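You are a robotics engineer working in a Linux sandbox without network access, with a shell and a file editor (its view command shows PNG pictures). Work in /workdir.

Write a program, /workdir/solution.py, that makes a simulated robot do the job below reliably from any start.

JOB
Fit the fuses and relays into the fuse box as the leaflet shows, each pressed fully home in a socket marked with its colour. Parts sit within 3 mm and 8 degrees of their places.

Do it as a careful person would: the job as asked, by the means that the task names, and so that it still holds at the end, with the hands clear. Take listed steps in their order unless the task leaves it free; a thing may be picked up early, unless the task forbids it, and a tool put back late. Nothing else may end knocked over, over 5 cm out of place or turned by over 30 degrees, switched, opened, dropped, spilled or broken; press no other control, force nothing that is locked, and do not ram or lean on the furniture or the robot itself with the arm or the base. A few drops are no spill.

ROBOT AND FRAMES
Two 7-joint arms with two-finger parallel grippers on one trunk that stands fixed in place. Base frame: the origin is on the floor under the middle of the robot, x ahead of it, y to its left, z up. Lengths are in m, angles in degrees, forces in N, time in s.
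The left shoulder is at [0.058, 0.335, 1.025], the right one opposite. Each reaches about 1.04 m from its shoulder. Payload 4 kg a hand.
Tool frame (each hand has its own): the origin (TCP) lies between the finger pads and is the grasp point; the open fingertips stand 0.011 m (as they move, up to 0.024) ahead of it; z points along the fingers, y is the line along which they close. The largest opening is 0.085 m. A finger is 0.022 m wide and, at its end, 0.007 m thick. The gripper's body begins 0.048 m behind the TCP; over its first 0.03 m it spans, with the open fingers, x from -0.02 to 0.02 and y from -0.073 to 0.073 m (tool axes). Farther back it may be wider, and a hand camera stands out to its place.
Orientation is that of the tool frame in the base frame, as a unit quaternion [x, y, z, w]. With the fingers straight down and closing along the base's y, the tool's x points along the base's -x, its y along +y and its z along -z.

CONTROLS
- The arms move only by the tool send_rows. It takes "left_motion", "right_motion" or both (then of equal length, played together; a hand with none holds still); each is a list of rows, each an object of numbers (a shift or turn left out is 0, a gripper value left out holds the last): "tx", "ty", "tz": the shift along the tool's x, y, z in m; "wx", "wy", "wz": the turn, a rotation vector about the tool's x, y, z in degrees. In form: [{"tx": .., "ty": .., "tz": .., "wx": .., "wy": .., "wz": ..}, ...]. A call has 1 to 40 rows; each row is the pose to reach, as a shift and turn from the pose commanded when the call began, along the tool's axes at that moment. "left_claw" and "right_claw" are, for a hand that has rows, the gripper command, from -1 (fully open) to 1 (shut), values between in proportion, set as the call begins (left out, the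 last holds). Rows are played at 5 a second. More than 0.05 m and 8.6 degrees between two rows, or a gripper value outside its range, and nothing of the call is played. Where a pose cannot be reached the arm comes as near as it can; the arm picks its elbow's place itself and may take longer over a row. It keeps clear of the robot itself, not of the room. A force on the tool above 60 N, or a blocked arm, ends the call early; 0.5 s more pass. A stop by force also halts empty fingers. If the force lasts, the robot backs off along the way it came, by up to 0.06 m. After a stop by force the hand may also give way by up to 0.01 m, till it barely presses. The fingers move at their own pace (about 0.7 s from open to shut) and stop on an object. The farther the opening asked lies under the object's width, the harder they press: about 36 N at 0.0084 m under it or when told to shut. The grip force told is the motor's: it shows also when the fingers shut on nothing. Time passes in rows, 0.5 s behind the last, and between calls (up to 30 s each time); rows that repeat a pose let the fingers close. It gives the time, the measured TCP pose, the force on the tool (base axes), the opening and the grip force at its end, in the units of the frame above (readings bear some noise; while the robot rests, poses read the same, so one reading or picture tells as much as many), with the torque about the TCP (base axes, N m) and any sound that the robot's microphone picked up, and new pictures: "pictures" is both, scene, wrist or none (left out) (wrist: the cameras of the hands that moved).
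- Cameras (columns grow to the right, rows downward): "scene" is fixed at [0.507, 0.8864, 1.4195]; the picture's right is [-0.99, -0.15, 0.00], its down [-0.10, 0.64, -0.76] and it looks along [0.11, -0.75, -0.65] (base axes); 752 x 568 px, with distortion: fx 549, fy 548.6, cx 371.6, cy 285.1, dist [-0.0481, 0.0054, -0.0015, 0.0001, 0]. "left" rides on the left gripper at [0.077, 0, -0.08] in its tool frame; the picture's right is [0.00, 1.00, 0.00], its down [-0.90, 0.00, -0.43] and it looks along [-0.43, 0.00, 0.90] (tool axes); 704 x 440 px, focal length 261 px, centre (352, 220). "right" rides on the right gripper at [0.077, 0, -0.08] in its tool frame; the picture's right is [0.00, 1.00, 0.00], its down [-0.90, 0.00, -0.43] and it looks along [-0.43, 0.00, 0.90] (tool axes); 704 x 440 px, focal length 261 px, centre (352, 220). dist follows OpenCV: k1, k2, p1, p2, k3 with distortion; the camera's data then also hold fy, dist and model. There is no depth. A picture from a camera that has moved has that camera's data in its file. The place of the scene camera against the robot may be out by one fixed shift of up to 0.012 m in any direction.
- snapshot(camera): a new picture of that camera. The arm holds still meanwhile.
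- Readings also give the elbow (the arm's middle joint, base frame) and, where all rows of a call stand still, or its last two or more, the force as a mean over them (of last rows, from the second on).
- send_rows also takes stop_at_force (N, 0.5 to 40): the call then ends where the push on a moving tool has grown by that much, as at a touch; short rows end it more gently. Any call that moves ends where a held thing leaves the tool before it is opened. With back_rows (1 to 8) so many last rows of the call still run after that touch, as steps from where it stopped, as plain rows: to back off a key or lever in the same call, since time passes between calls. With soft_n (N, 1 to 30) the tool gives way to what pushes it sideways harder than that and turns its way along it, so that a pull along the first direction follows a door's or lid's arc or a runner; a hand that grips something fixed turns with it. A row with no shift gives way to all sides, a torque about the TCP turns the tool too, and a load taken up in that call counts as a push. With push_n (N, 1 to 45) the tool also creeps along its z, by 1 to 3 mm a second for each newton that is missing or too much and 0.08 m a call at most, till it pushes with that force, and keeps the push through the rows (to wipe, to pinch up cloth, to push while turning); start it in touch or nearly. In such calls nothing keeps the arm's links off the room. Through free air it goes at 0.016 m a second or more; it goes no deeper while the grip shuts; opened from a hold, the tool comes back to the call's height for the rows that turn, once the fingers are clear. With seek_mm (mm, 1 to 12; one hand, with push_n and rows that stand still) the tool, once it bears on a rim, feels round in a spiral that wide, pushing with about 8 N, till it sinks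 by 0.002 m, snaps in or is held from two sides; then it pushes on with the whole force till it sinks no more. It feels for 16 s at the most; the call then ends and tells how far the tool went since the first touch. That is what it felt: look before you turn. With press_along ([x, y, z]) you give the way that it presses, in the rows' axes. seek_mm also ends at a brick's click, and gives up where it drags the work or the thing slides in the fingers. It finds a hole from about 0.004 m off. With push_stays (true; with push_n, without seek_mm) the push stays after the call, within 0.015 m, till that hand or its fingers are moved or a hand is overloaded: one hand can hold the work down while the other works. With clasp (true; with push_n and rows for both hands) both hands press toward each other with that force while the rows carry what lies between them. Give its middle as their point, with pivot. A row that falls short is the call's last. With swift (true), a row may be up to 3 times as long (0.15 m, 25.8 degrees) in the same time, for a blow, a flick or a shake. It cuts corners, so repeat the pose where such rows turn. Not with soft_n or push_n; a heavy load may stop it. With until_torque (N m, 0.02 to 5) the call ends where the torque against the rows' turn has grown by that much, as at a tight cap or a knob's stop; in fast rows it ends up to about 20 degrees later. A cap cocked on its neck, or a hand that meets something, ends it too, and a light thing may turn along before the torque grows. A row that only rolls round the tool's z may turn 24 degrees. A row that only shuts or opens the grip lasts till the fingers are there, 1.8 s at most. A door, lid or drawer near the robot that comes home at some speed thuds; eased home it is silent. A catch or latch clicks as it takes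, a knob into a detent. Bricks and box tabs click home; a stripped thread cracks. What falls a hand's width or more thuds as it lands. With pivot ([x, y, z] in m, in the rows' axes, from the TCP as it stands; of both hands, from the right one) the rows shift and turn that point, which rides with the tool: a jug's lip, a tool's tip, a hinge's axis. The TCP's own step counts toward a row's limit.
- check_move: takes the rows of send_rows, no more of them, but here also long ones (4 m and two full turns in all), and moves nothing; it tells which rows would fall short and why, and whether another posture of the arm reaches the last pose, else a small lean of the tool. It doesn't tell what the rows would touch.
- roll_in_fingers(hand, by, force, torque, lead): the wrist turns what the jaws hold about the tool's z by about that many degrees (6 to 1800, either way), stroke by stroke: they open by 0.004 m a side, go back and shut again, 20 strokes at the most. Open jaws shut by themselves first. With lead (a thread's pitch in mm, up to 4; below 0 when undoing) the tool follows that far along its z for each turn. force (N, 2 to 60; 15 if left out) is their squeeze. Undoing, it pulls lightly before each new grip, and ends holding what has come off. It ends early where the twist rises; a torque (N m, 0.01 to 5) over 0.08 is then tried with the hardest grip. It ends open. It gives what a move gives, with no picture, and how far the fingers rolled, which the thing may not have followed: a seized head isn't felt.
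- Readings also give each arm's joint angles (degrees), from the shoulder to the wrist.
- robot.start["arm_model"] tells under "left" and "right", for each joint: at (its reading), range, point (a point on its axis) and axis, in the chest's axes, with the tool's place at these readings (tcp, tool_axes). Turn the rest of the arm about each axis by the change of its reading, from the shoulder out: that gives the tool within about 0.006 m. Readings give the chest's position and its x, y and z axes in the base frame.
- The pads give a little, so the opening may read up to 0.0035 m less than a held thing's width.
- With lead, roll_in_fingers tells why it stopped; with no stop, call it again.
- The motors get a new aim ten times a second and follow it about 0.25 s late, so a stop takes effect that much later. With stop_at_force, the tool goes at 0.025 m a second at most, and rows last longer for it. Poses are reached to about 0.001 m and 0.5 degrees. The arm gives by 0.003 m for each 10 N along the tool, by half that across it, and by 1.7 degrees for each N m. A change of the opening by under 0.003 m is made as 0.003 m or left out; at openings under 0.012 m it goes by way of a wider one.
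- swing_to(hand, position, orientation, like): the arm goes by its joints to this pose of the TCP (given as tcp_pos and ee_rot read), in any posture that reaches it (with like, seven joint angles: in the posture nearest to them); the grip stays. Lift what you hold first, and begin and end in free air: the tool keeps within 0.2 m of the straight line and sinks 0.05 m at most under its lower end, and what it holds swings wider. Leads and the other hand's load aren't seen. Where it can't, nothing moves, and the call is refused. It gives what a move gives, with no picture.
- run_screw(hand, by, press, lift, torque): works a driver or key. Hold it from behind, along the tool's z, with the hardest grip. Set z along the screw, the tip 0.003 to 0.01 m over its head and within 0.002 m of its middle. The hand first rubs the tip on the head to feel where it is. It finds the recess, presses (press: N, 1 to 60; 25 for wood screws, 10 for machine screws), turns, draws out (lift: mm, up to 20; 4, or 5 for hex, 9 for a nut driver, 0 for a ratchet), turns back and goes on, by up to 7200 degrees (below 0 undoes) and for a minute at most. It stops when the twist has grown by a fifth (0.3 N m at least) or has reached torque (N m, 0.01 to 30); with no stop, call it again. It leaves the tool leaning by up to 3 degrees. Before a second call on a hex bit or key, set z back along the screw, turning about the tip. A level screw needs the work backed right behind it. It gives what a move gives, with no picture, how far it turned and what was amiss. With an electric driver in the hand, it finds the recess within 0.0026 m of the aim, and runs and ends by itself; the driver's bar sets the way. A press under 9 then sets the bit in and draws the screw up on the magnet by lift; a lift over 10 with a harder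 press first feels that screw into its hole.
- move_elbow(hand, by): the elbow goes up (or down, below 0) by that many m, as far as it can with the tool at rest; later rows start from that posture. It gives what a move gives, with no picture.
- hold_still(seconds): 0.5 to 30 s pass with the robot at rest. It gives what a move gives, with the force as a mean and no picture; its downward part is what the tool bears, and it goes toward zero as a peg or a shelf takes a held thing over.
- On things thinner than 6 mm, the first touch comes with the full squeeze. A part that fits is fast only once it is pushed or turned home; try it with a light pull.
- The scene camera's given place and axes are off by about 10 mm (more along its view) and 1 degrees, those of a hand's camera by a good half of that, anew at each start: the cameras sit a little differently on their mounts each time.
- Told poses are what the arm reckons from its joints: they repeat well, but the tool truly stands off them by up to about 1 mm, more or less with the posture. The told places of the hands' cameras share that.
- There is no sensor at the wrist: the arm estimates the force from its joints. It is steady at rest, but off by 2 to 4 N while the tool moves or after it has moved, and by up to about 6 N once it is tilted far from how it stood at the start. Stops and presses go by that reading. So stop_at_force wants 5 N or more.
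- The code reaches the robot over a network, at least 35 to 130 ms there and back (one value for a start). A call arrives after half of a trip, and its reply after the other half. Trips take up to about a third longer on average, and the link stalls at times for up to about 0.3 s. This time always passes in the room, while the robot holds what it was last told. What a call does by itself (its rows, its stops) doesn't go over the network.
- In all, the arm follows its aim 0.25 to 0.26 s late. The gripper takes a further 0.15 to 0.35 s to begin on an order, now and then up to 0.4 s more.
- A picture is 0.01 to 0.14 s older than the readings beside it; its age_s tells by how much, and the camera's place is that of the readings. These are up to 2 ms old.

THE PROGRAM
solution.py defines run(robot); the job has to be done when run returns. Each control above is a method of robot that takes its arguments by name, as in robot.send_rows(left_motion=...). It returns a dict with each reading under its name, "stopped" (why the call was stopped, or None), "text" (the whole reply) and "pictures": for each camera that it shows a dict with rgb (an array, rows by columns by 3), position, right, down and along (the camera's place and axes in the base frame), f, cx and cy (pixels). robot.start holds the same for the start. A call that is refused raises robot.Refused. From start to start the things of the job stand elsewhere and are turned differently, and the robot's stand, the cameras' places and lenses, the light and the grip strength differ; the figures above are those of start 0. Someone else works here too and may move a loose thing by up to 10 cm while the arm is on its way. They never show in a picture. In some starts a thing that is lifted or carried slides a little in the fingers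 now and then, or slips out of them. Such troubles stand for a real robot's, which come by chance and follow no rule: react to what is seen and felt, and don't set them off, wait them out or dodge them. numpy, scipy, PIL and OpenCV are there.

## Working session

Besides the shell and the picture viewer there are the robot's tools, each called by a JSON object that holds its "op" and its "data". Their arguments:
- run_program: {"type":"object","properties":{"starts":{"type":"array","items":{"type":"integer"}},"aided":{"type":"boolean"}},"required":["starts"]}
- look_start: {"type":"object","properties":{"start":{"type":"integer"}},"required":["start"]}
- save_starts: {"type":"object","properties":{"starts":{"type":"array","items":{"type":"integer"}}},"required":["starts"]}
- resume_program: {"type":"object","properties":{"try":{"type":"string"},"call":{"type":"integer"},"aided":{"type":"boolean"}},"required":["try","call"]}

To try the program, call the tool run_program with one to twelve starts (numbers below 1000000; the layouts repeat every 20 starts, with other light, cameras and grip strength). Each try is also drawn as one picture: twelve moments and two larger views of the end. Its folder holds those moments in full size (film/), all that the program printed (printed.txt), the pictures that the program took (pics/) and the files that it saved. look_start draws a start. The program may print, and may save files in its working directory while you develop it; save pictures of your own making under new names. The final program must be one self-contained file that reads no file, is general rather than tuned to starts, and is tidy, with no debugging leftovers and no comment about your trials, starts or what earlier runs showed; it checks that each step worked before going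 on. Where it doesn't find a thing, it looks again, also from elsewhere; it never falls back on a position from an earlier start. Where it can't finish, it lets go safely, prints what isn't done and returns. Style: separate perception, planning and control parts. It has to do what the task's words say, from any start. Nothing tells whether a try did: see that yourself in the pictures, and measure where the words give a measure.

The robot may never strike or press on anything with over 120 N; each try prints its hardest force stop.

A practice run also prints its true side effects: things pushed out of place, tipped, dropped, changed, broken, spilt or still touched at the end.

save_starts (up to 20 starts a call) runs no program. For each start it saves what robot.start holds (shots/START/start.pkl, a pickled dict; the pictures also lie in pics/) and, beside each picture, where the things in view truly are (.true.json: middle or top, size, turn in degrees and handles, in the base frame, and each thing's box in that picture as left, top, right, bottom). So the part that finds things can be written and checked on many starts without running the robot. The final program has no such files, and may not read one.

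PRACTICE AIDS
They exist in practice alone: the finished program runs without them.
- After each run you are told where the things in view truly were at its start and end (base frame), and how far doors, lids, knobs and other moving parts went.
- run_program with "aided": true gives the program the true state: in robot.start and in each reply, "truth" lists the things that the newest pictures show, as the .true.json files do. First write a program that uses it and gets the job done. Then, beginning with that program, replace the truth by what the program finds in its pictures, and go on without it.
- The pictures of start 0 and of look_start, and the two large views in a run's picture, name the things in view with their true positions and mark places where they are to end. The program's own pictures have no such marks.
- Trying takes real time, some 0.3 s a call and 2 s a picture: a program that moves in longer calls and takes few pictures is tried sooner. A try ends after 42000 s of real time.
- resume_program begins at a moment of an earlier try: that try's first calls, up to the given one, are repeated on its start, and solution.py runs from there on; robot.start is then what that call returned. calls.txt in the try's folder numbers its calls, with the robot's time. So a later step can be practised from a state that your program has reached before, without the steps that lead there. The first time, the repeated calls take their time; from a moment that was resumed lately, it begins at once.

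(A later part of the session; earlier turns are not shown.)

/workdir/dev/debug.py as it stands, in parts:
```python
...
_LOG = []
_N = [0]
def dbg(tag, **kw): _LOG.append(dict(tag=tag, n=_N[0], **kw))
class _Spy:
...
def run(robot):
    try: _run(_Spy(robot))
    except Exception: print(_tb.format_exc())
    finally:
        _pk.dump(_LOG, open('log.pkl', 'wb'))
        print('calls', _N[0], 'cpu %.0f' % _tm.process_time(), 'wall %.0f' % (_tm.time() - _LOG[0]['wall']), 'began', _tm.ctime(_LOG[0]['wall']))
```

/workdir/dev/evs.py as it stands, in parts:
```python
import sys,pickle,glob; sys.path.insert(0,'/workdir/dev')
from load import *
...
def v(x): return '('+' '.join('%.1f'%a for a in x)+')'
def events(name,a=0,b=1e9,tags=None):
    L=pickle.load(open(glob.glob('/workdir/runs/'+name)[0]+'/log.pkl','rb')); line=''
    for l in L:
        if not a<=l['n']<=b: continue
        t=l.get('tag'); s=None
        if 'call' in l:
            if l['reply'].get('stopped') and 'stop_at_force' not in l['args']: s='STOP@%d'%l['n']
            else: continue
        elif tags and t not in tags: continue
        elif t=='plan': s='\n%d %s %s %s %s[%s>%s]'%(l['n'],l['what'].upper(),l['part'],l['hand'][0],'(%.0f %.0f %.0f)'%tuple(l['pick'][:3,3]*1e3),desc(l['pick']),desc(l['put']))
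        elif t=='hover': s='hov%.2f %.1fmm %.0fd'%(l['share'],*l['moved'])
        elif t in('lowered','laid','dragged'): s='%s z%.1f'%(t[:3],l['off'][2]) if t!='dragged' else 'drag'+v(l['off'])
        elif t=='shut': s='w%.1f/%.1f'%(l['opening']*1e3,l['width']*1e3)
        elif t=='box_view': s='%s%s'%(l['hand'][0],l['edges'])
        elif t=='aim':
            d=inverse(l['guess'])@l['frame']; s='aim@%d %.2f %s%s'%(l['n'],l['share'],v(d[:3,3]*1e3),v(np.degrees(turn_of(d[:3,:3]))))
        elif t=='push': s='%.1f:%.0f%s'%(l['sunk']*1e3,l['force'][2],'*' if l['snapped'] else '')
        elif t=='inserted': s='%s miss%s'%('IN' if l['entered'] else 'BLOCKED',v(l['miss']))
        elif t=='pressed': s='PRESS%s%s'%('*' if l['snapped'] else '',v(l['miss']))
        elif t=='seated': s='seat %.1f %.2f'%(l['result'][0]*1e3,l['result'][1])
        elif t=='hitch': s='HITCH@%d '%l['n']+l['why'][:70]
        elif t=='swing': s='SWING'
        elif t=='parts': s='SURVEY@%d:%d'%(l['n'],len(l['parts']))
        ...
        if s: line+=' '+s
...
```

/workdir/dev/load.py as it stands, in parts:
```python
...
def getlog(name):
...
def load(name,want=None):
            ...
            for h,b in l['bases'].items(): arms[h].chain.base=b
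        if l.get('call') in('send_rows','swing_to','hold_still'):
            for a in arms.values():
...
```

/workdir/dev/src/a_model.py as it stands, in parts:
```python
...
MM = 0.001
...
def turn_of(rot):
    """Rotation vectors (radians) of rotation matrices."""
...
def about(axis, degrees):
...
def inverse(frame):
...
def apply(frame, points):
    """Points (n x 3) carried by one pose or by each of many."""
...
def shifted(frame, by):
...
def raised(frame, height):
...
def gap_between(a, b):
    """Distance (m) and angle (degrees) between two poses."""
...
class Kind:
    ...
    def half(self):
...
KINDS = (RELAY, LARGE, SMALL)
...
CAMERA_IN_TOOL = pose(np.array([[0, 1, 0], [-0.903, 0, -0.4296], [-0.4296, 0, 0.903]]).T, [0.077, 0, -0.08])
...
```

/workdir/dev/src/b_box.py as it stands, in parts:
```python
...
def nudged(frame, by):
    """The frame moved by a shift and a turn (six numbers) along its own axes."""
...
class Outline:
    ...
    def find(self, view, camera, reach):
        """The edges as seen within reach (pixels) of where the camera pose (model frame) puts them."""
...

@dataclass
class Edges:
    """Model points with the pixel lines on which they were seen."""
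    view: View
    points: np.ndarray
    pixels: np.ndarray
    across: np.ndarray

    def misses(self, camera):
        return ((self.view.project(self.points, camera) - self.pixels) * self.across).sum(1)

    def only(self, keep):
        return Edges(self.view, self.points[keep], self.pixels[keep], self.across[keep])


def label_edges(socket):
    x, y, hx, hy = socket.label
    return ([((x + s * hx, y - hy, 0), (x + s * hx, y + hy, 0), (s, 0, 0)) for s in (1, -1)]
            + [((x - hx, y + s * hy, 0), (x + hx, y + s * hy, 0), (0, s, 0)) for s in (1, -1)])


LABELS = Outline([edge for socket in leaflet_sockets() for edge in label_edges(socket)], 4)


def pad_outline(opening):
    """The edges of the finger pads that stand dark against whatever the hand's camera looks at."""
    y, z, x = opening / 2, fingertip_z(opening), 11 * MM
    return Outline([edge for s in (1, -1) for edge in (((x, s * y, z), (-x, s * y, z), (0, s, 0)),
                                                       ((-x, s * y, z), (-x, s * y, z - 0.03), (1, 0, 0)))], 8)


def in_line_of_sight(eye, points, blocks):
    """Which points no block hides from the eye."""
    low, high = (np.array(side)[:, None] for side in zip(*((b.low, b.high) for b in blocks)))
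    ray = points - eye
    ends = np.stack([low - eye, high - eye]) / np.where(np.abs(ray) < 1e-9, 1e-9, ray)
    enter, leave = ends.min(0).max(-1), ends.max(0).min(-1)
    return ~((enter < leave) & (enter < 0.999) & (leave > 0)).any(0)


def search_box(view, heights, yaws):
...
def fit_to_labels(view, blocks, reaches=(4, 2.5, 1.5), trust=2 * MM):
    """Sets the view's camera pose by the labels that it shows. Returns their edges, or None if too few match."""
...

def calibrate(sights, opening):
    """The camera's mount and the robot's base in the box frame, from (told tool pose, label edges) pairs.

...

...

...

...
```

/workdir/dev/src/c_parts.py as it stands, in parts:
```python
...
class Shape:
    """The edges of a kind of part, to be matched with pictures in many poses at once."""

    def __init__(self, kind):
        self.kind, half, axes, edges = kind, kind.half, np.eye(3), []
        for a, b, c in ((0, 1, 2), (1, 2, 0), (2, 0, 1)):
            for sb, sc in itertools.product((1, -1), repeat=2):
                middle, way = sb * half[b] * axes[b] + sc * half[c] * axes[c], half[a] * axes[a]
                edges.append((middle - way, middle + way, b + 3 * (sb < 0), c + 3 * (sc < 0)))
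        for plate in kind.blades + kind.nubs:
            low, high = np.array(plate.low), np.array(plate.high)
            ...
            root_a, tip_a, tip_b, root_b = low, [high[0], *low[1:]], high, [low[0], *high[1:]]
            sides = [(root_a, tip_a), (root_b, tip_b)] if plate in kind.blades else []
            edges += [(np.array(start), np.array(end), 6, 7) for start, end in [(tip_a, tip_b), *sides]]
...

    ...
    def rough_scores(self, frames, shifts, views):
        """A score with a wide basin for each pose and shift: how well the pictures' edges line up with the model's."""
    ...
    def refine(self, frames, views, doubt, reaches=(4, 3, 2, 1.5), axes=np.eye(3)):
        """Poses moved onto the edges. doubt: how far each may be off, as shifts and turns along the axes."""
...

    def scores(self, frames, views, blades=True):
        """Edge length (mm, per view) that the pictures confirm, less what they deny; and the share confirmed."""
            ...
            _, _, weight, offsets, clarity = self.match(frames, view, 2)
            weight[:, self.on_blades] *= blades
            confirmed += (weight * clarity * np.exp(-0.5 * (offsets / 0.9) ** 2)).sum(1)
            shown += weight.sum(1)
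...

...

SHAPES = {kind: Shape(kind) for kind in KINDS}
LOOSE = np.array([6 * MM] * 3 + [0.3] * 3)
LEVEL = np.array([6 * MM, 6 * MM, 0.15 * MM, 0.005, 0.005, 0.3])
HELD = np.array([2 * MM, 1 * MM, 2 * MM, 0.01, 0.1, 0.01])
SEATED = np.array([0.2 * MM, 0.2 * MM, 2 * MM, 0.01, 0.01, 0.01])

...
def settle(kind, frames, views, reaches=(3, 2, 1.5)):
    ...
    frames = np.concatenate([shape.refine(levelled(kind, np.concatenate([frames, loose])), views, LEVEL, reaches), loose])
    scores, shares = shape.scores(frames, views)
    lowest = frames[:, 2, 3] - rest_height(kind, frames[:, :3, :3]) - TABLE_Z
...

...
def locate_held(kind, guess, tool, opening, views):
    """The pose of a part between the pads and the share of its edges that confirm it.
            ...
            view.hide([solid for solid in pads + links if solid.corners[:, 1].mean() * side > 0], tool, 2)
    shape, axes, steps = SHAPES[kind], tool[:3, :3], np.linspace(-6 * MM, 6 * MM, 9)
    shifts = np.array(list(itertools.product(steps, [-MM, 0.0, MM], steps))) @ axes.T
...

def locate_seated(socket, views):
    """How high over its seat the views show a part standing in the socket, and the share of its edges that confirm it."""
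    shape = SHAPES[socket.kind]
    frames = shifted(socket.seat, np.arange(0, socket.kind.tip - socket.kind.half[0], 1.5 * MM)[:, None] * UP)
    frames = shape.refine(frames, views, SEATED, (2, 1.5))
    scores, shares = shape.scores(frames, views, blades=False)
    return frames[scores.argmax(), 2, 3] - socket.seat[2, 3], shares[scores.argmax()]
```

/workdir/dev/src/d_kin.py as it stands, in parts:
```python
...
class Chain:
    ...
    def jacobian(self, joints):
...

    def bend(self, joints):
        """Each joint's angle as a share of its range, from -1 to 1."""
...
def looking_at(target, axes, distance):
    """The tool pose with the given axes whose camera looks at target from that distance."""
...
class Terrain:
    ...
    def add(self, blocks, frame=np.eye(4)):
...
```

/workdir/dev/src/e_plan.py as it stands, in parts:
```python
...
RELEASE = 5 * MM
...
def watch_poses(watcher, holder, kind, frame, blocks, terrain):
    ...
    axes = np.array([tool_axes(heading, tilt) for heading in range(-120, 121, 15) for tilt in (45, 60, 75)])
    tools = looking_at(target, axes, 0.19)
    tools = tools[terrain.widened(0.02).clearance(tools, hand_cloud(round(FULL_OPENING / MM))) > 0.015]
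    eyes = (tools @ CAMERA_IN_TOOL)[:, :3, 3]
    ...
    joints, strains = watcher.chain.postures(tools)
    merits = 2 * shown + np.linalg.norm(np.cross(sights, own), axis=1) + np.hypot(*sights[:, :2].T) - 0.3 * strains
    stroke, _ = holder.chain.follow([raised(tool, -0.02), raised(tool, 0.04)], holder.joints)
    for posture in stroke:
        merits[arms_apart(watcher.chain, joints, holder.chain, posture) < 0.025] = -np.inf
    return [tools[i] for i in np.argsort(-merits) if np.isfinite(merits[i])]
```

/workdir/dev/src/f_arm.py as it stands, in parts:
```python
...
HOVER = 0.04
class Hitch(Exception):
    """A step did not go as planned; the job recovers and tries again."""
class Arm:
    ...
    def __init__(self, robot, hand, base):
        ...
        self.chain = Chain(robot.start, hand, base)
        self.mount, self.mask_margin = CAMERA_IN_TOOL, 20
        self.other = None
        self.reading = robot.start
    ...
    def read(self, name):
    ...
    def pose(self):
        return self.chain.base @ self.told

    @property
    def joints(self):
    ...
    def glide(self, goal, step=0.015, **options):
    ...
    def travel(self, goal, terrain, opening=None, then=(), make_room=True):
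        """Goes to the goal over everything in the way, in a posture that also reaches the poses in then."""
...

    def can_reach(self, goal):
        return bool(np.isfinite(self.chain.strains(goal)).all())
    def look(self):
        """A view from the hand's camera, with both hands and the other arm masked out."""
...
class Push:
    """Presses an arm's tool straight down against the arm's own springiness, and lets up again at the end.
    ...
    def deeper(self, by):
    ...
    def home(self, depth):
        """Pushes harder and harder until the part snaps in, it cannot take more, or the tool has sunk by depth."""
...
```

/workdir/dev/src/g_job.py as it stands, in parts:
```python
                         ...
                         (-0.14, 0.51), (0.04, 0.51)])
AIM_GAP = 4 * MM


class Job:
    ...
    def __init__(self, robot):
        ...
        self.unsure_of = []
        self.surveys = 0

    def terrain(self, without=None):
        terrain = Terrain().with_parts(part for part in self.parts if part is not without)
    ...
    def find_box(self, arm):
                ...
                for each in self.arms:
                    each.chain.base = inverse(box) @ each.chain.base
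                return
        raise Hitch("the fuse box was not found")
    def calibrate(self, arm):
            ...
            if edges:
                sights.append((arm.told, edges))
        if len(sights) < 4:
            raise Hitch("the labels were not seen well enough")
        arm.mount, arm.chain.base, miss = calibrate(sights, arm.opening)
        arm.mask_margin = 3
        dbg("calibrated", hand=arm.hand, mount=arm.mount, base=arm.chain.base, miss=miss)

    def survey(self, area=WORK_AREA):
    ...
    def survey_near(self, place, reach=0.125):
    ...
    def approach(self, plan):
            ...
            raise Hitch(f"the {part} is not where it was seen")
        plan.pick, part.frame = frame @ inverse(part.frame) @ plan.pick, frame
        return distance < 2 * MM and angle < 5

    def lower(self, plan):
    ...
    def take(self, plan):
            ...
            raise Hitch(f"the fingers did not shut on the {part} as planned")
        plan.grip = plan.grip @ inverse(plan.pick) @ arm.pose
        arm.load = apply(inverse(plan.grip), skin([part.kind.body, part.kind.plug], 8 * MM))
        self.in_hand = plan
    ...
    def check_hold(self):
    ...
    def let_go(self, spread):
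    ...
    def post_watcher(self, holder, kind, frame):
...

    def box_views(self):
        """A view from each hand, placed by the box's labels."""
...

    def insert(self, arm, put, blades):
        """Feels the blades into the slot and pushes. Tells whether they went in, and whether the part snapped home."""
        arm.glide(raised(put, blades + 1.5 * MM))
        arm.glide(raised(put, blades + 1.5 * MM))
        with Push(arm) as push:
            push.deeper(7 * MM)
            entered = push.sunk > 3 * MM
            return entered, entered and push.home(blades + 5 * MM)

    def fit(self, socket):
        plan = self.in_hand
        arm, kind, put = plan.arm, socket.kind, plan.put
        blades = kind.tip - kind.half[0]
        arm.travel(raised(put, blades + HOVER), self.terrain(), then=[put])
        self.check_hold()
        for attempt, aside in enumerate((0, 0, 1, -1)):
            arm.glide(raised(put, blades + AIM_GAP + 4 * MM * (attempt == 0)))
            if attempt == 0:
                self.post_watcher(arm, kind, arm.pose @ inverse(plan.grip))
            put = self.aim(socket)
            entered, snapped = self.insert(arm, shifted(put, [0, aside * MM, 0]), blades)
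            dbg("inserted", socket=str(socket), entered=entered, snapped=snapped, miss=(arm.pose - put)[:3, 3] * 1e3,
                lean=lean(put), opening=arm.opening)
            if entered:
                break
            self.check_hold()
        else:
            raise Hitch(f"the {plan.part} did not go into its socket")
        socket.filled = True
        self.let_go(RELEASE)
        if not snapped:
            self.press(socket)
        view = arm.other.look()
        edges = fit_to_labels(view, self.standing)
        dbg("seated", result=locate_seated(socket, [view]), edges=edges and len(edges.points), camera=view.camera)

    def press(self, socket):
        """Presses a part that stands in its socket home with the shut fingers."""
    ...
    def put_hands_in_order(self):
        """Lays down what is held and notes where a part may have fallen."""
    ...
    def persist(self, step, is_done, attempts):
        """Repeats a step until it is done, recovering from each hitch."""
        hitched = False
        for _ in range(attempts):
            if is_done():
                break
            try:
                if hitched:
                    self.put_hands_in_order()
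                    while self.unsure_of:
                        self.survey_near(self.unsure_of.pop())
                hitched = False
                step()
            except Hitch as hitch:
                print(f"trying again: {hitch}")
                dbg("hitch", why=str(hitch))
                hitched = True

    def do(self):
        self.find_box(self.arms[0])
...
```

```bash
cd /workdir && cat > dev/ed.py <<'E'
def sub(f,a,b):
    f='/workdir/dev/src/'+f; s=open(f).read(); assert s.count(a)==1,(f,s.count(a),a); open(f,'w').write(s.replace(a,b))
def cut(f,a,b,new):
    """replace from the start of a up to (not including) b; b=None: to the end"""
    f='/workdir/dev/src/'+f; s=open(f).read(); assert s.count(a)==1,(f,s.count(a),a); i=s.index(a); j=len(s) if b is None else s.index(b,i+1)
    open(f,'w').write(s[:i]+new+s[j:])
E
cat > /tmp/e1.py <<'E'
import sys; sys.path.insert(0,'/workdir/dev')
from ed import *
cut('b_box.py','def calibrate(sights, opening):',None,'''@dataclass
class Sight:
    """Label edges seen from a told tool pose. leverage: how errors of the joints move the tool, along its axes."""
    told: np.ndarray
    leverage: np.ndarray
    edges: Edges


class Calibration:
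    """What one arm has learnt from the labels: its camera's mount, its base in the box frame and its joints' errors."""

    DOUBT = np.repeat([0.03, 0.02, 0.03, 0.02, 0.002], [3, 3, 3, 3, 7])

    def __init__(self, base):
        self.guessed_base, self.state, self.spread = base, np.zeros(19), np.diag(self.DOUBT ** 2)

    def frames(self, state=None):
        """The mount and the base."""
        state = self.state if state is None else state
        return nudged(CAMERA_IN_TOOL, state[:6]), nudged(np.eye(4), state[6:12]) @ self.guessed_base

    def tool(self, told, leverage, state=None):
        state = self.state if state is None else state
        return self.frames(state)[1] @ nudged(told, leverage @ state[12:])

    def allow_for_creep(self, by):
        """The tray is loose, so the box may have slid or turned on the table since it was last seen."""
        self.spread[[6, 7, 11], [6, 7, 11]] += np.square([by, by, 2 * by])

    def learn(self, sights, opening=None):
        """Takes in new sights. With an opening, the pads in the same pictures also pin the mount down."""
        before, prior, pads = self.state, np.linalg.cholesky(np.linalg.inv(self.spread)).T, []

        def misses(state):
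            mount, base = self.frames(state)
            pixels = np.concatenate([sight.edges.misses(self.tool(sight.told, sight.leverage, state) @ mount)
                                     for sight in sights] + [2 * edges.misses(mount) for edges in pads])
            return np.r_[0.3 * pixels / (1 + 4 * pixels ** 2) ** 0.25, prior @ (state - before), base[2, :2] / 0.002]

        for reach in (6, 3, 2, None) if opening else (None,):
            fit = least_squares(misses, self.state, x_scale=self.DOUBT)
            self.state, self.spread = fit.x, np.linalg.inv(fit.jac.T @ fit.jac)
            if reach:
                pads = [pad_outline(opening).find(sight.edges.view, self.frames()[0], reach) for sight in sights]
''')
# held part
cut('c_parts.py','    shape, axes, steps = SHAPES[kind], tool[:3, :3]','def locate_seated','''    shape, axes, steps = BODIES[kind], tool[:3, :3], np.linspace(-6 * MM, 6 * MM, 9)
    shifts = np.array(list(itertools.product(steps, [0.0], steps))) @ axes.T
    swings = np.array([0, 0, 10, -10, 17, -17, 25, -25])
    frames = pose(about(axes[:, 1], swings) @ guess[:3, :3], guess[:3, 3])
    frames[1:] = shifted(frames[1:], shifts[shape.rough_scores(frames[1:], shifts, views).argmax(1)])
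    frames = shape.refine(frames, views, np.where(swings[:, None] == 0, HELD, SWUNG), (3, 2, 1.5, 1.5), axes)
    scores, shares = shape.scores(frames, views)
    slid, swung = np.array([gap_between(guess, frame) for frame in frames]).T
    dbg("held", scores=scores, shares=shares, slid=slid, swung=swung)
    best = np.argmax(np.where((swings == 0) | (swung > 8), scores / kind.half[1] * MM - 0.3 * (swings != 0) - 30 * slid, -9))
    return frames[best], shares[best]


''')
sub('c_parts.py','''HELD = np.array([2 * MM, 1 * MM, 2 * MM, 0.01, 0.1, 0.01])
''','''HELD = np.array([2 * MM, 0.5 * MM, 2 * MM, 0.005, 0.02, 0.005])
SWUNG = np.array([2 * MM, 0.5 * MM, 2 * MM, 0.005, 0.08, 0.005])
''')
sub('c_parts.py','''SHAPES = {kind: Shape(kind) for kind in KINDS}
''','''SHAPES = {kind: Shape(kind, kind.blades) for kind in KINDS}
BODIES = {kind: Shape(kind, ()) for kind in KINDS}
''')
sub('c_parts.py','''    """The edges of a kind of part, to be matched with pictures in many poses at once."""

    def __init__(self, kind):''','''    """The edges of a kind of part, to be matched with pictures in many poses at once.

    Upright blades mirror the dark box and cannot be seen, so they may be left out.
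    """

    def __init__(self, kind, blades):''')
sub('c_parts.py','for plate in kind.blades + kind.nubs:','for plate in blades + kind.nubs:')
sub('c_parts.py','if plate in kind.blades else []','if plate in blades else []')
sub('c_parts.py','def scores(self, frames, views, blades=True):','def scores(self, frames, views):')
sub('c_parts.py','''            weight[:, self.on_blades] *= blades
''','')
sub('c_parts.py','shape.scores(frames, views, blades=False)','shape.scores(frames, views)')
sub('c_parts.py','    shape = SHAPES[socket.kind]\n','    shape = BODIES[socket.kind]\n')
# chain
sub('d_kin.py','''    def bend(self, joints):''','''    def leverage(self, joints):
        """How a small turn of each joint shifts and turns the tool along its own axes."""
        tools, jac = self.jacobian(joints[None])
        return np.kron(np.eye(2), tools[0, :3, :3].T) @ jac[0]

    def bend(self, joints):''')
# watcher
sub('e_plan.py','''    tools = looking_at(target, axes, 0.19)
''','''    tools = np.concatenate([looking_at(target, axes, distance) for distance in (0.18, 0.21, 0.24)])
''')
sub('e_plan.py','''    merits = 2 * shown + np.linalg.norm(np.cross(sights, own), axis=1) + np.hypot(*sights[:, :2].T) - 0.3 * strains
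''','''    merits = (2 * shown + np.linalg.norm(np.cross(sights, own), axis=1) + np.hypot(*sights[:, :2].T)
              - 0.3 * strains - 5 * np.linalg.norm(target - eyes, axis=1))
''')
sub('e_plan.py','holder.chain, posture) < 0.025]','holder.chain, posture) < 0.018]')
# arm
sub('f_arm.py','''        self.mount, self.mask_margin = CAMERA_IN_TOOL, 20
''','''        self.calibration, self.mask_margin = Calibration(base), 20
''')
sub('f_arm.py','''        return self.chain.base @ self.told
''','''        return self.calibration.tool(self.told, self.chain.leverage(self.joints))

    @property
    def mount(self):
        return self.calibration.frames()[0]
''')
sub('f_arm.py','''    def can_reach(self, goal):''','''    def sight(self, edges):
        return Sight(self.told, self.chain.leverage(self.joints), edges)

    def learn(self, sights, opening=None):
        self.calibration.learn(sights, opening)
        self.chain.base = self.calibration.frames()[1]
        dbg("learn", hand=self.hand, state=self.calibration.state, guessed=self.calibration.guessed_base)

    def move_box(self, box):
        """Takes the box's newly found pose as the box frame."""
        self.calibration.guessed_base = inverse(box) @ self.calibration.guessed_base
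        self.calibration.allow_for_creep(3 * MM)
        self.chain.base = self.calibration.frames()[1]
        dbg("learn", hand=self.hand, state=self.calibration.state, guessed=self.calibration.guessed_base)

    def can_reach(self, goal):''')
# job
sub('g_job.py','''                    each.chain.base = inverse(box) @ each.chain.base
''','''                    each.move_box(box)
''')
sub('g_job.py','sights.append((arm.told, edges))','sights.append(arm.sight(edges))')
sub('g_job.py','''        arm.mount, arm.chain.base, miss = calibrate(sights, arm.opening)
        arm.mask_margin = 3
        dbg("calibrated", hand=arm.hand, mount=arm.mount, base=arm.chain.base, miss=miss)
''','''        arm.learn(sights, arm.opening)
        arm.mask_margin = 3
''')
sub('g_job.py','''        plan.pick, part.frame = frame @ inverse(part.frame) @ plan.pick, frame
        return distance < 2 * MM and angle < 5
''','''        plan.pick, part.frame = frame @ inverse(part.frame) @ plan.pick, frame
        return distance < 3 * MM and angle < 5
''')
sub('g_job.py','''        plan.grip = plan.grip @ inverse(plan.pick) @ arm.pose
''','''        plan.grip = plan.grip @ pose(place=(inverse(plan.pick) @ arm.pose)[:3, 3] * [1, 0, 1])
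''')
cut('g_job.py','    def box_views(self):','    def insert(self','''    def box_view(self, arm):
        """A view placed by the box's labels, which also keeps the arm's calibration up to date."""
        view = arm.look()
        guess = view.camera
        edges = fit_to_labels(view, self.standing, (5, 3, 2, 1.5))
        dbg("box_view", hand=arm.hand, guess=guess, camera=view.camera, edges=edges and len(edges.points))
        if edges:
            arm.calibration.allow_for_creep(0.3 * MM)
            arm.learn([arm.sight(edges)])
            return view
        return None

    def aim(self, socket):
        """The tool pose at which the held part would be home, from where the cameras see it now."""
        plan = self.in_hand
        arm = plan.arm
        own, watching = self.box_view(arm), self.box_view(arm.other)
        views = [view for view in (own, watching) if view]
        if not views:
            raise Hitch("the box's labels were not seen")
        tool = own.camera @ inverse(arm.mount) if own else arm.pose
        frame, share = locate_held(socket.kind, tool @ inverse(plan.grip), tool, arm.opening, views)
        dbg("aim", kind=socket.kind.name, guess=tool @ inverse(plan.grip), frame=frame, share=share, tool=tool, told=arm.pose, hand=arm.hand, opening=arm.opening)
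        if share < 0.3:
            raise Hitch(f"the {plan.part} does not sit in the fingers as planned")
        plan.grip = inverse(frame) @ tool
        puts = socket.seat @ socket.kind.symmetries @ inverse(frame) @ arm.pose
        return min(puts, key=lambda put: gap_between(put, arm.pose)[1])

''')
cut('g_job.py','    def insert(self','    def press(self','''    def insert(self, arm, put, blades):
        """Feels the blades into the slot and pushes. Tells whether they are well in, and whether the part snapped home."""
        for _ in range(2):
            arm.glide(raised(put, blades + RIM_GAP))
        with Push(arm) as push:
            push.deeper(RIM_GAP + 5.5 * MM)
            if push.sunk > RIM_GAP + 1.1 * MM:
                push.home(RIM_GAP + blades + 3.5 * MM)
            return push.snapped or push.sunk > RIM_GAP + 0.65 * blades, push.snapped

    def fit(self, socket):
        plan = self.in_hand
        arm, kind, put = plan.arm, socket.kind, plan.put
        blades = kind.tip - kind.half[0]
        arm.travel(raised(put, blades + HOVER), self.terrain(), then=[put])
        self.check_hold()
        arm.glide(raised(put, blades + 2 * AIM_GAP))
        self.post_watcher(arm, kind, arm.pose @ inverse(plan.grip))
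        for aside in (0.0, 1.4 * MM, -1.4 * MM, 0.0):
            put = self.aim(socket)
            entered, snapped = self.insert(arm, shifted(put, [0, aside, 0]), blades)
            dbg("inserted", socket=str(socket), entered=entered, snapped=snapped, miss=(arm.pose - put)[:3, 3] * 1e3,
                lean=lean(put), opening=arm.opening)
            if entered:
                break
            arm.glide(raised(put, blades + AIM_GAP))
            self.check_hold()
        else:
            raise Hitch(f"the {plan.part} did not go into its socket")
        socket.filled = True
        self.let_go(RELEASE)
        if not snapped:
            self.press(socket)
        view = self.box_view(arm.other)
        dbg("seated", result=locate_seated(socket, [view]) if view else (0, 0))

''')
sub('g_job.py','AIM_GAP = 4 * MM\n','AIM_GAP = 4 * MM\nRIM_GAP = 1.5 * MM\n')
sub('g_job.py','''        self.surveys = 0
''','''        self.surveys = 0
        self.hitched = False
''')
cut('g_job.py','        hitched = False\n        for _ in range(attempts)','    def do(self)','''        for _ in range(attempts):
            if is_done():
                break
            try:
                if self.hitched:
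                    self.put_hands_in_order()
                    while self.unsure_of:
                        self.survey_near(self.unsure_of.pop())
                self.hitched = False
                step()
            except Hitch as hitch:
                print(f"trying again: {hitch}")
                dbg("hitch", why=str(hitch))
                self.hitched = True

''')
E
python3 /tmp/e1.py && python3 - <<'E'
s=open('/workdir/dev/debug.py').read()
s=s.replace("def dbg(tag, **kw): _LOG.append(dict(tag=tag, n=_N[0], **kw))","""import copy as _cp
_print = print
def print(*a):
    if not str(a[0]).startswith('trying'): _print(*a)
def dbg(tag, **kw):
    _LOG.append(dict(tag=tag, n=_N[0], **_cp.deepcopy(kw)))
    if tag == 'hitch' and sum(l.get('tag') == 'hitch' for l in _LOG) > _MAX: raise SystemExit
_MAX = 7""").replace("except Exception: print(_tb.format_exc())","except SystemExit: print('too many hitches')\n    except Exception: print(_tb.format_exc()[-900:])").replace("""'wall %.0f' % (_tm.time() - _LOG[0]['wall']), 'began', _tm.ctime(_LOG[0]['wall']))""","""'wall %.0f' % (_tm.time() - _LOG[0]['wall']), 'hitches', sum(l.get('tag') == 'hitch' for l in _LOG))""")
open('/workdir/dev/debug.py','w').write(s)
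s=open('/workdir/dev/load.py').read()
a=s.index("    for l in L:\n        if l.get('tag')=='calibrated'"); b=s.index("        if l.get('call') in('send_rows'")
s=s[:a]+'''    def old(a,mount,base):
        a.calibration=Calibration(base); d=inverse(CAMERA_IN_TOOL)@mount; a.calibration.state[:6]=np.r_[d[:3,3],turn_of(d[:3,:3])]; a.chain.base=base; a.mask_margin=3
    def new(l):
        a=arms[l['hand']]; a.calibration.state=l['state']; a.calibration.guessed_base=l['guessed']; a.chain.base=a.calibration.frames()[1]; a.mask_margin=3
    for l in L:
        if l.get('tag')=='calibrated': old(arms[l['hand']],l['mount'],l['base'])
    seen=set()
    for l in L:
        if l.get('tag')=='learn' and l['state'].any() and l['hand'] not in seen: new(l); seen.add(l['hand'])
    V=[]
    for i,l in enumerate(L):
        if l.get('tag')=='learn' and l['state'].any(): new(l)
'''+s[b:]
open('/workdir/dev/load.py','w').write(s)
E
python3 dev/build.py debug && cat > /tmp/d5.py <<'E'
import sys; sys.path.insert(0,'/workdir/dev')
from evs import *
d,L=getlog('012_start0')
want={l['n'] for l in L if l.get('tag') in('calib','box_view')}
job,V=load('012_start0',want=want); V={x.n:x for x in V}; arms={a.hand:a for a in job.arms}; S={'left':[],'right':[]}
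oldm={h:a.mount for h,a in arms.items()}
for a in job.arms: a.calibration=Calibration(shifted(a.chain.base,[0.008,-0.01,0.006]))
out=''
for l in L:
    if l.get('call') in('send_rows','swing_to'):
        for a in job.arms:
            if a.hand+'_motion' in l['args'] or l['args'].get('hand')==a.hand: a.reading=l['reply']
    if l.get('tag') in('calib','box_view'):
        x=V[l['n']]; a=arms[l['hand']]
        if l['tag']=='calib':
            S[a.hand].append(a.sight(fit_to_labels(x,job.standing)))
            if len(S[a.hand])==6:
                t=time.time(); a.learn(S[a.hand],a.opening); print(a.hand,v(a.mount[:3,3]*1e3),v(oldm[a.hand][:3,3]*1e3),np.degrees(a.calibration.state[12:]).round(2).tolist(),time.time()-t)
        else:
            g=x.camera=a.pose@a.mount; e=fit_to_labels(x,job.standing,(5,3,2,1.5))
            if e:
                p=np.array([[-0.02,0,0.]]); b=(apply(x.camera@inverse(g),p)-p)[0]; a.calibration.allow_for_creep(0.3*MM); a.learn([a.sight(e)])
                c=(apply(x.camera@inverse(a.pose@a.mount),p)-p)[0]; out+='%s%.1f>%.1f '%(a.hand[0],np.linalg.norm(b)*1e3,np.linalg.norm(c)*1e3)
print(out)
for a in job.arms: print(a.hand,v(a.mount[:3,3]*1e3),v(a.chain.base[:3,3]*1e3),np.degrees(a.calibration.state[12:]).round(2).tolist())
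E
python3 /tmp/d5.py
```

```text
2028 lines
left (81.5 -3.2 -80.3) (81.6 -3.3 -80.3) [-0.0, -0.02, 0.0, -0.05, -0.02, -0.07, 0.0] 0.3739352226257324
right (72.1 -2.6 -73.0) (72.0 -2.6 -73.1) [0.0, 0.03, 0.01, 0.03, 0.01, -0.04, -0.0] 0.392549991607666
l0.5>0.3 r0.4>0.3 l1.1>0.7 l0.1>0.1 l1.8>1.7 r0.3>0.1 l0.6>0.2 r0.6>0.3 l0.1>0.1 r0.5>0.2 l0.3>0.2 r0.1>0.1 l0.3>0.2 r0.2>0.1 l0.5>0.2 r0.4>0.4 l0.4>0.3 r0.4>0.3 l0.4>0.2 r0.3>0.2 l1.2>1.1 r0.6>0.6 l0.4>0.1 r1.0>0.9 l1.0>0.6 r0.6>0.6 l0.5>0.5 r0.5>0.5 l0.4>0.4 r0.5>0.5 l0.6>0.6 r0.7>0.6 l0.4>0.4 r1.2>1.0 l0.5>0.3 r0.3>0.2 l0.5>0.4 r1.1>0.9 l0.7>0.6 r0.7>0.5 l0.4>0.3 r0.9>0.8 l0.2>0.1 r1.5>1.3 l0.1>0.0 r0.5>0.5 l0.4>0.2 r0.6>0.6 l0.2>0.3 r1.5>1.4 l0.5>0.3 r2.1>1.8 l0.7>0.5 r1.0>0.9 l0.4>0.2 r0.5>0.4 l0.3>0.3 r0.5>0.4 l0.3>0.2 r0.8>0.8 l0.4>0.2 r0.9>0.7 l0.2>0.2 r0.5>0.4 l0.6>0.5 r0.7>0.4 l0.5>0.4 r0.4>0.3 l0.6>0.6 r0.5>0.4 l1.1>1.0 r0.5>0.4 r0.5>0.5 l0.9>0.6 r0.5>0.4 l0.5>0.3 r0.4>0.2 l0.7>0.7 r0.3>0.3 l0.5>0.2 r0.2>0.2 l0.2>0.1 r0.2>0.2 l0.4>0.4 r0.4>0.2 l0.4>0.2 r0.1>0.1 l0.5>0.5 r0.3>0.2 l0.4>0.3 r0.3>0.3 l0.4>0.2 r0.1>0.1 l0.3>0.2 r0.4>0.2 l0.4>0.3 r0.3>0.2 l1.5>1.5 r0.2>0.1 
left (81.8 -3.1 -80.1) (-690.5 -71.5 -783.3) [-0.0, -0.01, 0.04, -0.01, -0.02, -0.15, -0.0]
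right (72.2 -2.7 -72.9) (-690.6 -73.4 -783.2) [0.0, -0.01, -0.01, 0.04, 0.01, -0.05, 0.0]
```

{"op": "run_program", "data": {"starts": [0,4,9,13]}}

```text
start 0: the program ran to its end; ended at 248 s after 324 calls; force stops 0; side effects: none; picture: runs/013_start0/film.png
truly, at the start (base frame, m): ten amp fuse middle [0.557, 0.112, 0.748], turned -102.0 degrees; fifteen amp fuse middle [0.713, 0.551, 0.743], turned 63.0 degrees; five amp fuse middle [0.714, 0.503, 0.743], turned -132.0 degrees; twenty amp fuse middle [0.815, 0.402, 0.748], turned 110.0 degrees; thirty amp fuse middle [0.689, 0.314, 0.748], turned 10.0 degrees; fifteen amp fuse middle [0.758, 0.232, 0.748], turned 116.0 degrees; ten amp fuse middle [0.805, 0.36, 0.748], turned 27.0 degrees; thirty amp fuse middle [0.613, 0.45, 0.748], turned 115.0 degrees; five amp fuse middle [0.635, 0.382, 0.748], turned 97.0 degrees; twenty amp fuse middle [0.788, 0.266, 0.748], turned 76.0 degrees; large forty amp fuse middle [0.732, -0.172, 0.749], turned -31.0 degrees; large sixty amp fuse middle [0.51, -0.2, 0.744], turned -11.0 degrees; large fifty amp fuse middle [0.798, -0.147, 0.749], turned 149.0 degrees; large forty amp fuse middle [0.65, -0.275, 0.749], turned 77.0 degrees; horn relay middle [0.562, -0.14, 0.759], turned -167.0 degrees; fan relay middle [0.746, -0.279, 0.759], turned 166.0 degrees
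truly, at the end (base frame, m): fifteen amp fuse middle [0.713, 0.551, 0.743], turned 63.0 degrees; five amp fuse middle [0.714, 0.503, 0.743], turned -132.0 degrees; twenty amp fuse middle [0.815, 0.402, 0.748], turned 110.0 degrees; thirty amp fuse middle [0.689, 0.314, 0.748], turned 10.0 degrees; fifteen amp fuse middle [0.758, 0.232, 0.748], turned 116.0 degrees; ten amp fuse middle [0.805, 0.36, 0.748], turned 27.0 degrees; thirty amp fuse middle [0.613, 0.45, 0.748], turned 114.0 degrees; five amp fuse middle [0.635, 0.382, 0.748], turned 97.0 degrees; twenty amp fuse middle [0.788, 0.266, 0.748], turned 76.0 degrees; large forty amp fuse middle [0.732, -0.172, 0.749], turned -31.0 degrees; large sixty amp fuse middle [0.51, -0.2, 0.744], turned -11.0 degrees; large fifty amp fuse middle [0.798, -0.147, 0.749], turned 148.0 degrees; horn relay middle [0.562, -0.14, 0.759], turned -167.0 degrees; fan relay middle [0.746, -0.279, 0.759], turned 165.0 degrees; fog relay middle [0.574, -0.304, 0.759], turned -15.0 degrees; pump relay middle [0.742, -0.02, 0.804], turned 180.0 degrees
too many hitches
calls 324 cpu 59 wall 393 hitches 8

start 4: the program ran to its end; ended at 1139 s after 844 calls; force stops 0; side effects: none; picture: runs/013_start4/film.png
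truly, at the start (base frame, m): ten amp fuse middle [0.775, 0.292, 0.748], turned 159.0 degrees; fifteen amp fuse middle [0.557, 0.323, 0.748], turned 163.0 degrees; five amp fuse middle [0.557, 0.019, 0.748], turned 135.0 degrees; twenty amp fuse middle [0.793, 0.329, 0.748], turned 72.0 degrees; thirty amp fuse middle [0.785, 0.203, 0.748], turned -139.0 degrees; fifteen amp fuse middle [0.553, 0.062, 0.748], turned 67.0 degrees; ten amp fuse middle [0.707, 0.372, 0.748], turned 113.0 degrees; thirty amp fuse middle [0.758, 0.259, 0.748], turned 6.0 degrees; five amp fuse middle [0.686, 0.166, 0.748], turned -142.0 degrees; twenty amp fuse middle [0.545, 0.25, 0.748], turned 150.0 degrees; large forty amp fuse middle [0.698, -0.189, 0.749], turned -84.0 degrees; large sixty amp fuse middle [0.798, -0.252, 0.749], turned 134.0 degrees; large fifty amp fuse middle [0.641, -0.405, 0.749], turned 166.0 degrees; large forty amp fuse middle [0.573, -0.319, 0.749], turned 6.0 degrees; horn relay middle [0.793, -0.328, 0.759], turned -135.0 degrees; fan relay middle [0.748, -0.208, 0.759], turned -26.0 degrees
truly, at the end (base frame, m): ten amp fuse middle [0.776, 0.292, 0.748], turned 158.0 degrees; fifteen amp fuse middle [0.684, 0.07, 0.794], turned 90.0 degrees; five amp fuse middle [0.685, -0.008, 0.794], turned 90.0 degrees; twenty amp fuse middle [0.684, -0.034, 0.794], turned 91.0 degrees; thirty amp fuse middle [0.639, -0.034, 0.794], turned -90.0 degrees; fifteen amp fuse middle [0.553, 0.062, 0.748], turned 67.0 degrees; ten amp fuse middle [0.684, 0.044, 0.794], turned 90.0 degrees; thirty amp fuse middle [0.684, 0.018, 0.794], turned 90.0 degrees; five amp fuse middle [0.686, 0.166, 0.748], turned -142.0 degrees; twenty amp fuse middle [0.545, 0.25, 0.748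], turned 150.0 degrees; large forty amp fuse middle [0.69, -0.116, 0.802], turned -90.0 degrees; large sixty amp fuse middle [0.64, -0.116, 0.802], turned -91.0 degrees; large fifty amp fuse middle [0.69, -0.086, 0.801], turned -91.0 degrees; large forty amp fuse middle [0.641, -0.086, 0.802], turned -90.0 degrees; horn relay middle [0.742, 0.06, 0.804], turned 180.0 degrees; fan relay middle [0.742, 0.0, 0.805], turned -180.0 degrees
too many hitches
calls 844 cpu 79 wall 1739 hitches 8

start 9: the program ran to its end; ended at 612 s after 514 calls; force stops 0; side effects: none; picture: runs/013_start9/film.png
truly, at the start (base frame, m): ten amp fuse middle [0.56, 0.354, 0.748], turned 154.0 degrees; fifteen amp fuse middle [0.689, 0.46, 0.748], turned -64.0 degrees; five amp fuse middle [0.787, 0.48, 0.748], turned -117.0 degrees; twenty amp fuse middle [0.504, 0.452, 0.743], turned 0.0 degrees; thirty amp fuse middle [0.549, 0.456, 0.748], turned -50.0 degrees; fifteen amp fuse middle [0.801, 0.379, 0.748], turned 56.0 degrees; ten amp fuse middle [0.758, 0.285, 0.748], turned 143.0 degrees; thirty amp fuse middle [0.569, 0.247, 0.748], turned 119.0 degrees; five amp fuse middle [0.639, 0.283, 0.748], turned -139.0 degrees; twenty amp fuse middle [0.793, 0.314, 0.748], turned 53.0 degrees; large forty amp fuse middle [0.745, -0.134, 0.749], turned 164.0 degrees; large sixty amp fuse middle [0.512, -0.071, 0.744], turned -98.0 degrees; large fifty amp fuse middle [0.634, -0.277, 0.749], turned 171.0 degrees; large forty amp fuse middle [0.72, -0.214, 0.749], turned -93.0 degrees; horn relay middle [0.81, -0.122, 0.759], turned 159.0 degrees; fan relay middle [0.563, -0.2, 0.759], turned -121.0 degrees
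truly, at the end (base frame, m): ten amp fuse middle [0.56, 0.354, 0.748], turned 154.0 degrees; fifteen amp fuse middle [0.689, 0.46, 0.748], turned -64.0 degrees; five amp fuse middle [0.787, 0.48, 0.748], turned -117.0 degrees; twenty amp fuse middle [0.504, 0.452, 0.743], turned 0.0 degrees; thirty amp fuse middle [0.549, 0.456, 0.748], turned -50.0 degrees; fifteen amp fuse middle [0.801, 0.379, 0.748], turned 56.0 degrees; ten amp fuse middle [0.758, 0.285, 0.748], turned 143.0 degrees; thirty amp fuse middle [0.569, 0.247, 0.748], turned 119.0 degrees; five amp fuse middle [0.639, 0.283, 0.748], turned -139.0 degrees; twenty amp fuse middle [0.793, 0.314, 0.748], turned 53.0 degrees; large forty amp fuse middle [0.745, -0.134, 0.749], turned 163.0 degrees; large sixty amp fuse middle [0.512, -0.071, 0.744], turned -98.0 degrees; large fifty amp fuse middle [0.69, 0.064, 0.801], turned -90.0 degrees; large forty amp fuse middle [0.719, -0.215, 0.756], turned 0.0 degrees; horn relay middle [0.742, 0.21, 0.804], turned -180.0 degrees; fan relay middle [0.742, 0.15, 0.804], turned 180.0 degrees
too many hitches
calls 514 cpu 94 wall 881 hitches 8

start 13: the program ran to its end; ended at 254 s after 202 calls; force stops 0; side effects: pump relay is still touched; picture: runs/013_start13/film.png
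truly, at the start (base frame, m): ten amp fuse middle [0.629, 0.058, 0.748], turned -169.0 degrees; fifteen amp fuse middle [0.702, 0.088, 0.748], turned 179.0 degrees; five amp fuse middle [0.56, 0.209, 0.748], turned -158.0 degrees; twenty amp fuse middle [0.582, 0.123, 0.748], turned 16.0 degrees; thirty amp fuse middle [0.638, 0.237, 0.748], turned -31.0 degrees; fifteen amp fuse middle [0.813, 0.028, 0.748], turned 103.0 degrees; ten amp fuse middle [0.735, 0.276, 0.748], turned 80.0 degrees; thirty amp fuse middle [0.504, 0.112, 0.743], turned 75.0 degrees; five amp fuse middle [0.821, 0.163, 0.748], turned 36.0 degrees; twenty amp fuse middle [0.755, 0.244, 0.748], turned 99.0 degrees; large forty amp fuse middle [0.761, -0.428, 0.749], turned -124.0 degrees; large sixty amp fuse middle [0.726, -0.435, 0.749], turned -99.0 degrees; large fifty amp fuse middle [0.641, -0.426, 0.749], turned -138.0 degrees; large forty amp fuse middle [0.781, -0.606, 0.744], turned -96.0 degrees; horn relay middle [0.76, -0.334, 0.759], turned 75.0 degrees; fan relay middle [0.561, -0.454, 0.759], turned 42.0 degrees
truly, at the end (base frame, m): ten amp fuse middle [0.629, 0.058, 0.748], turned -169.0 degrees; fifteen amp fuse middle [0.702, 0.088, 0.748], turned 179.0 degrees; five amp fuse middle [0.56, 0.209, 0.748], turned -158.0 degrees; twenty amp fuse middle [0.582, 0.123, 0.748], turned 16.0 degrees; thirty amp fuse middle [0.638, 0.237, 0.748], turned -31.0 degrees; fifteen amp fuse middle [0.566, 0.034, 0.748], turned 116.0 degrees; thirty amp fuse middle [0.504, 0.112, 0.743], turned 75.0 degrees; large forty amp fuse middle [0.761, -0.428, 0.749], turned -124.0 degrees; large sixty amp fuse middle [0.726, -0.435, 0.749], turned -99.0 degrees; large fifty amp fuse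 middle [0.641, -0.426, 0.749], turned -138.0 degrees; large forty amp fuse middle [0.781, -0.606, 0.744], turned -96.0 degrees; horn relay middle [0.76, -0.334, 0.759], turned 74.0 degrees; fan relay middle [0.562, -0.454, 0.759], turned 42.0 degrees; fog relay middle [0.634, -0.308, 0.759], turned 113.0 degrees; pump relay middle [0.741, -0.224, 0.886], turned -180.0 degrees; fuse box middle [0.69, -0.13, 0.771], turned -90.0 degrees
too many hitches
calls 202 cpu 46 wall 365 hitches 8
```

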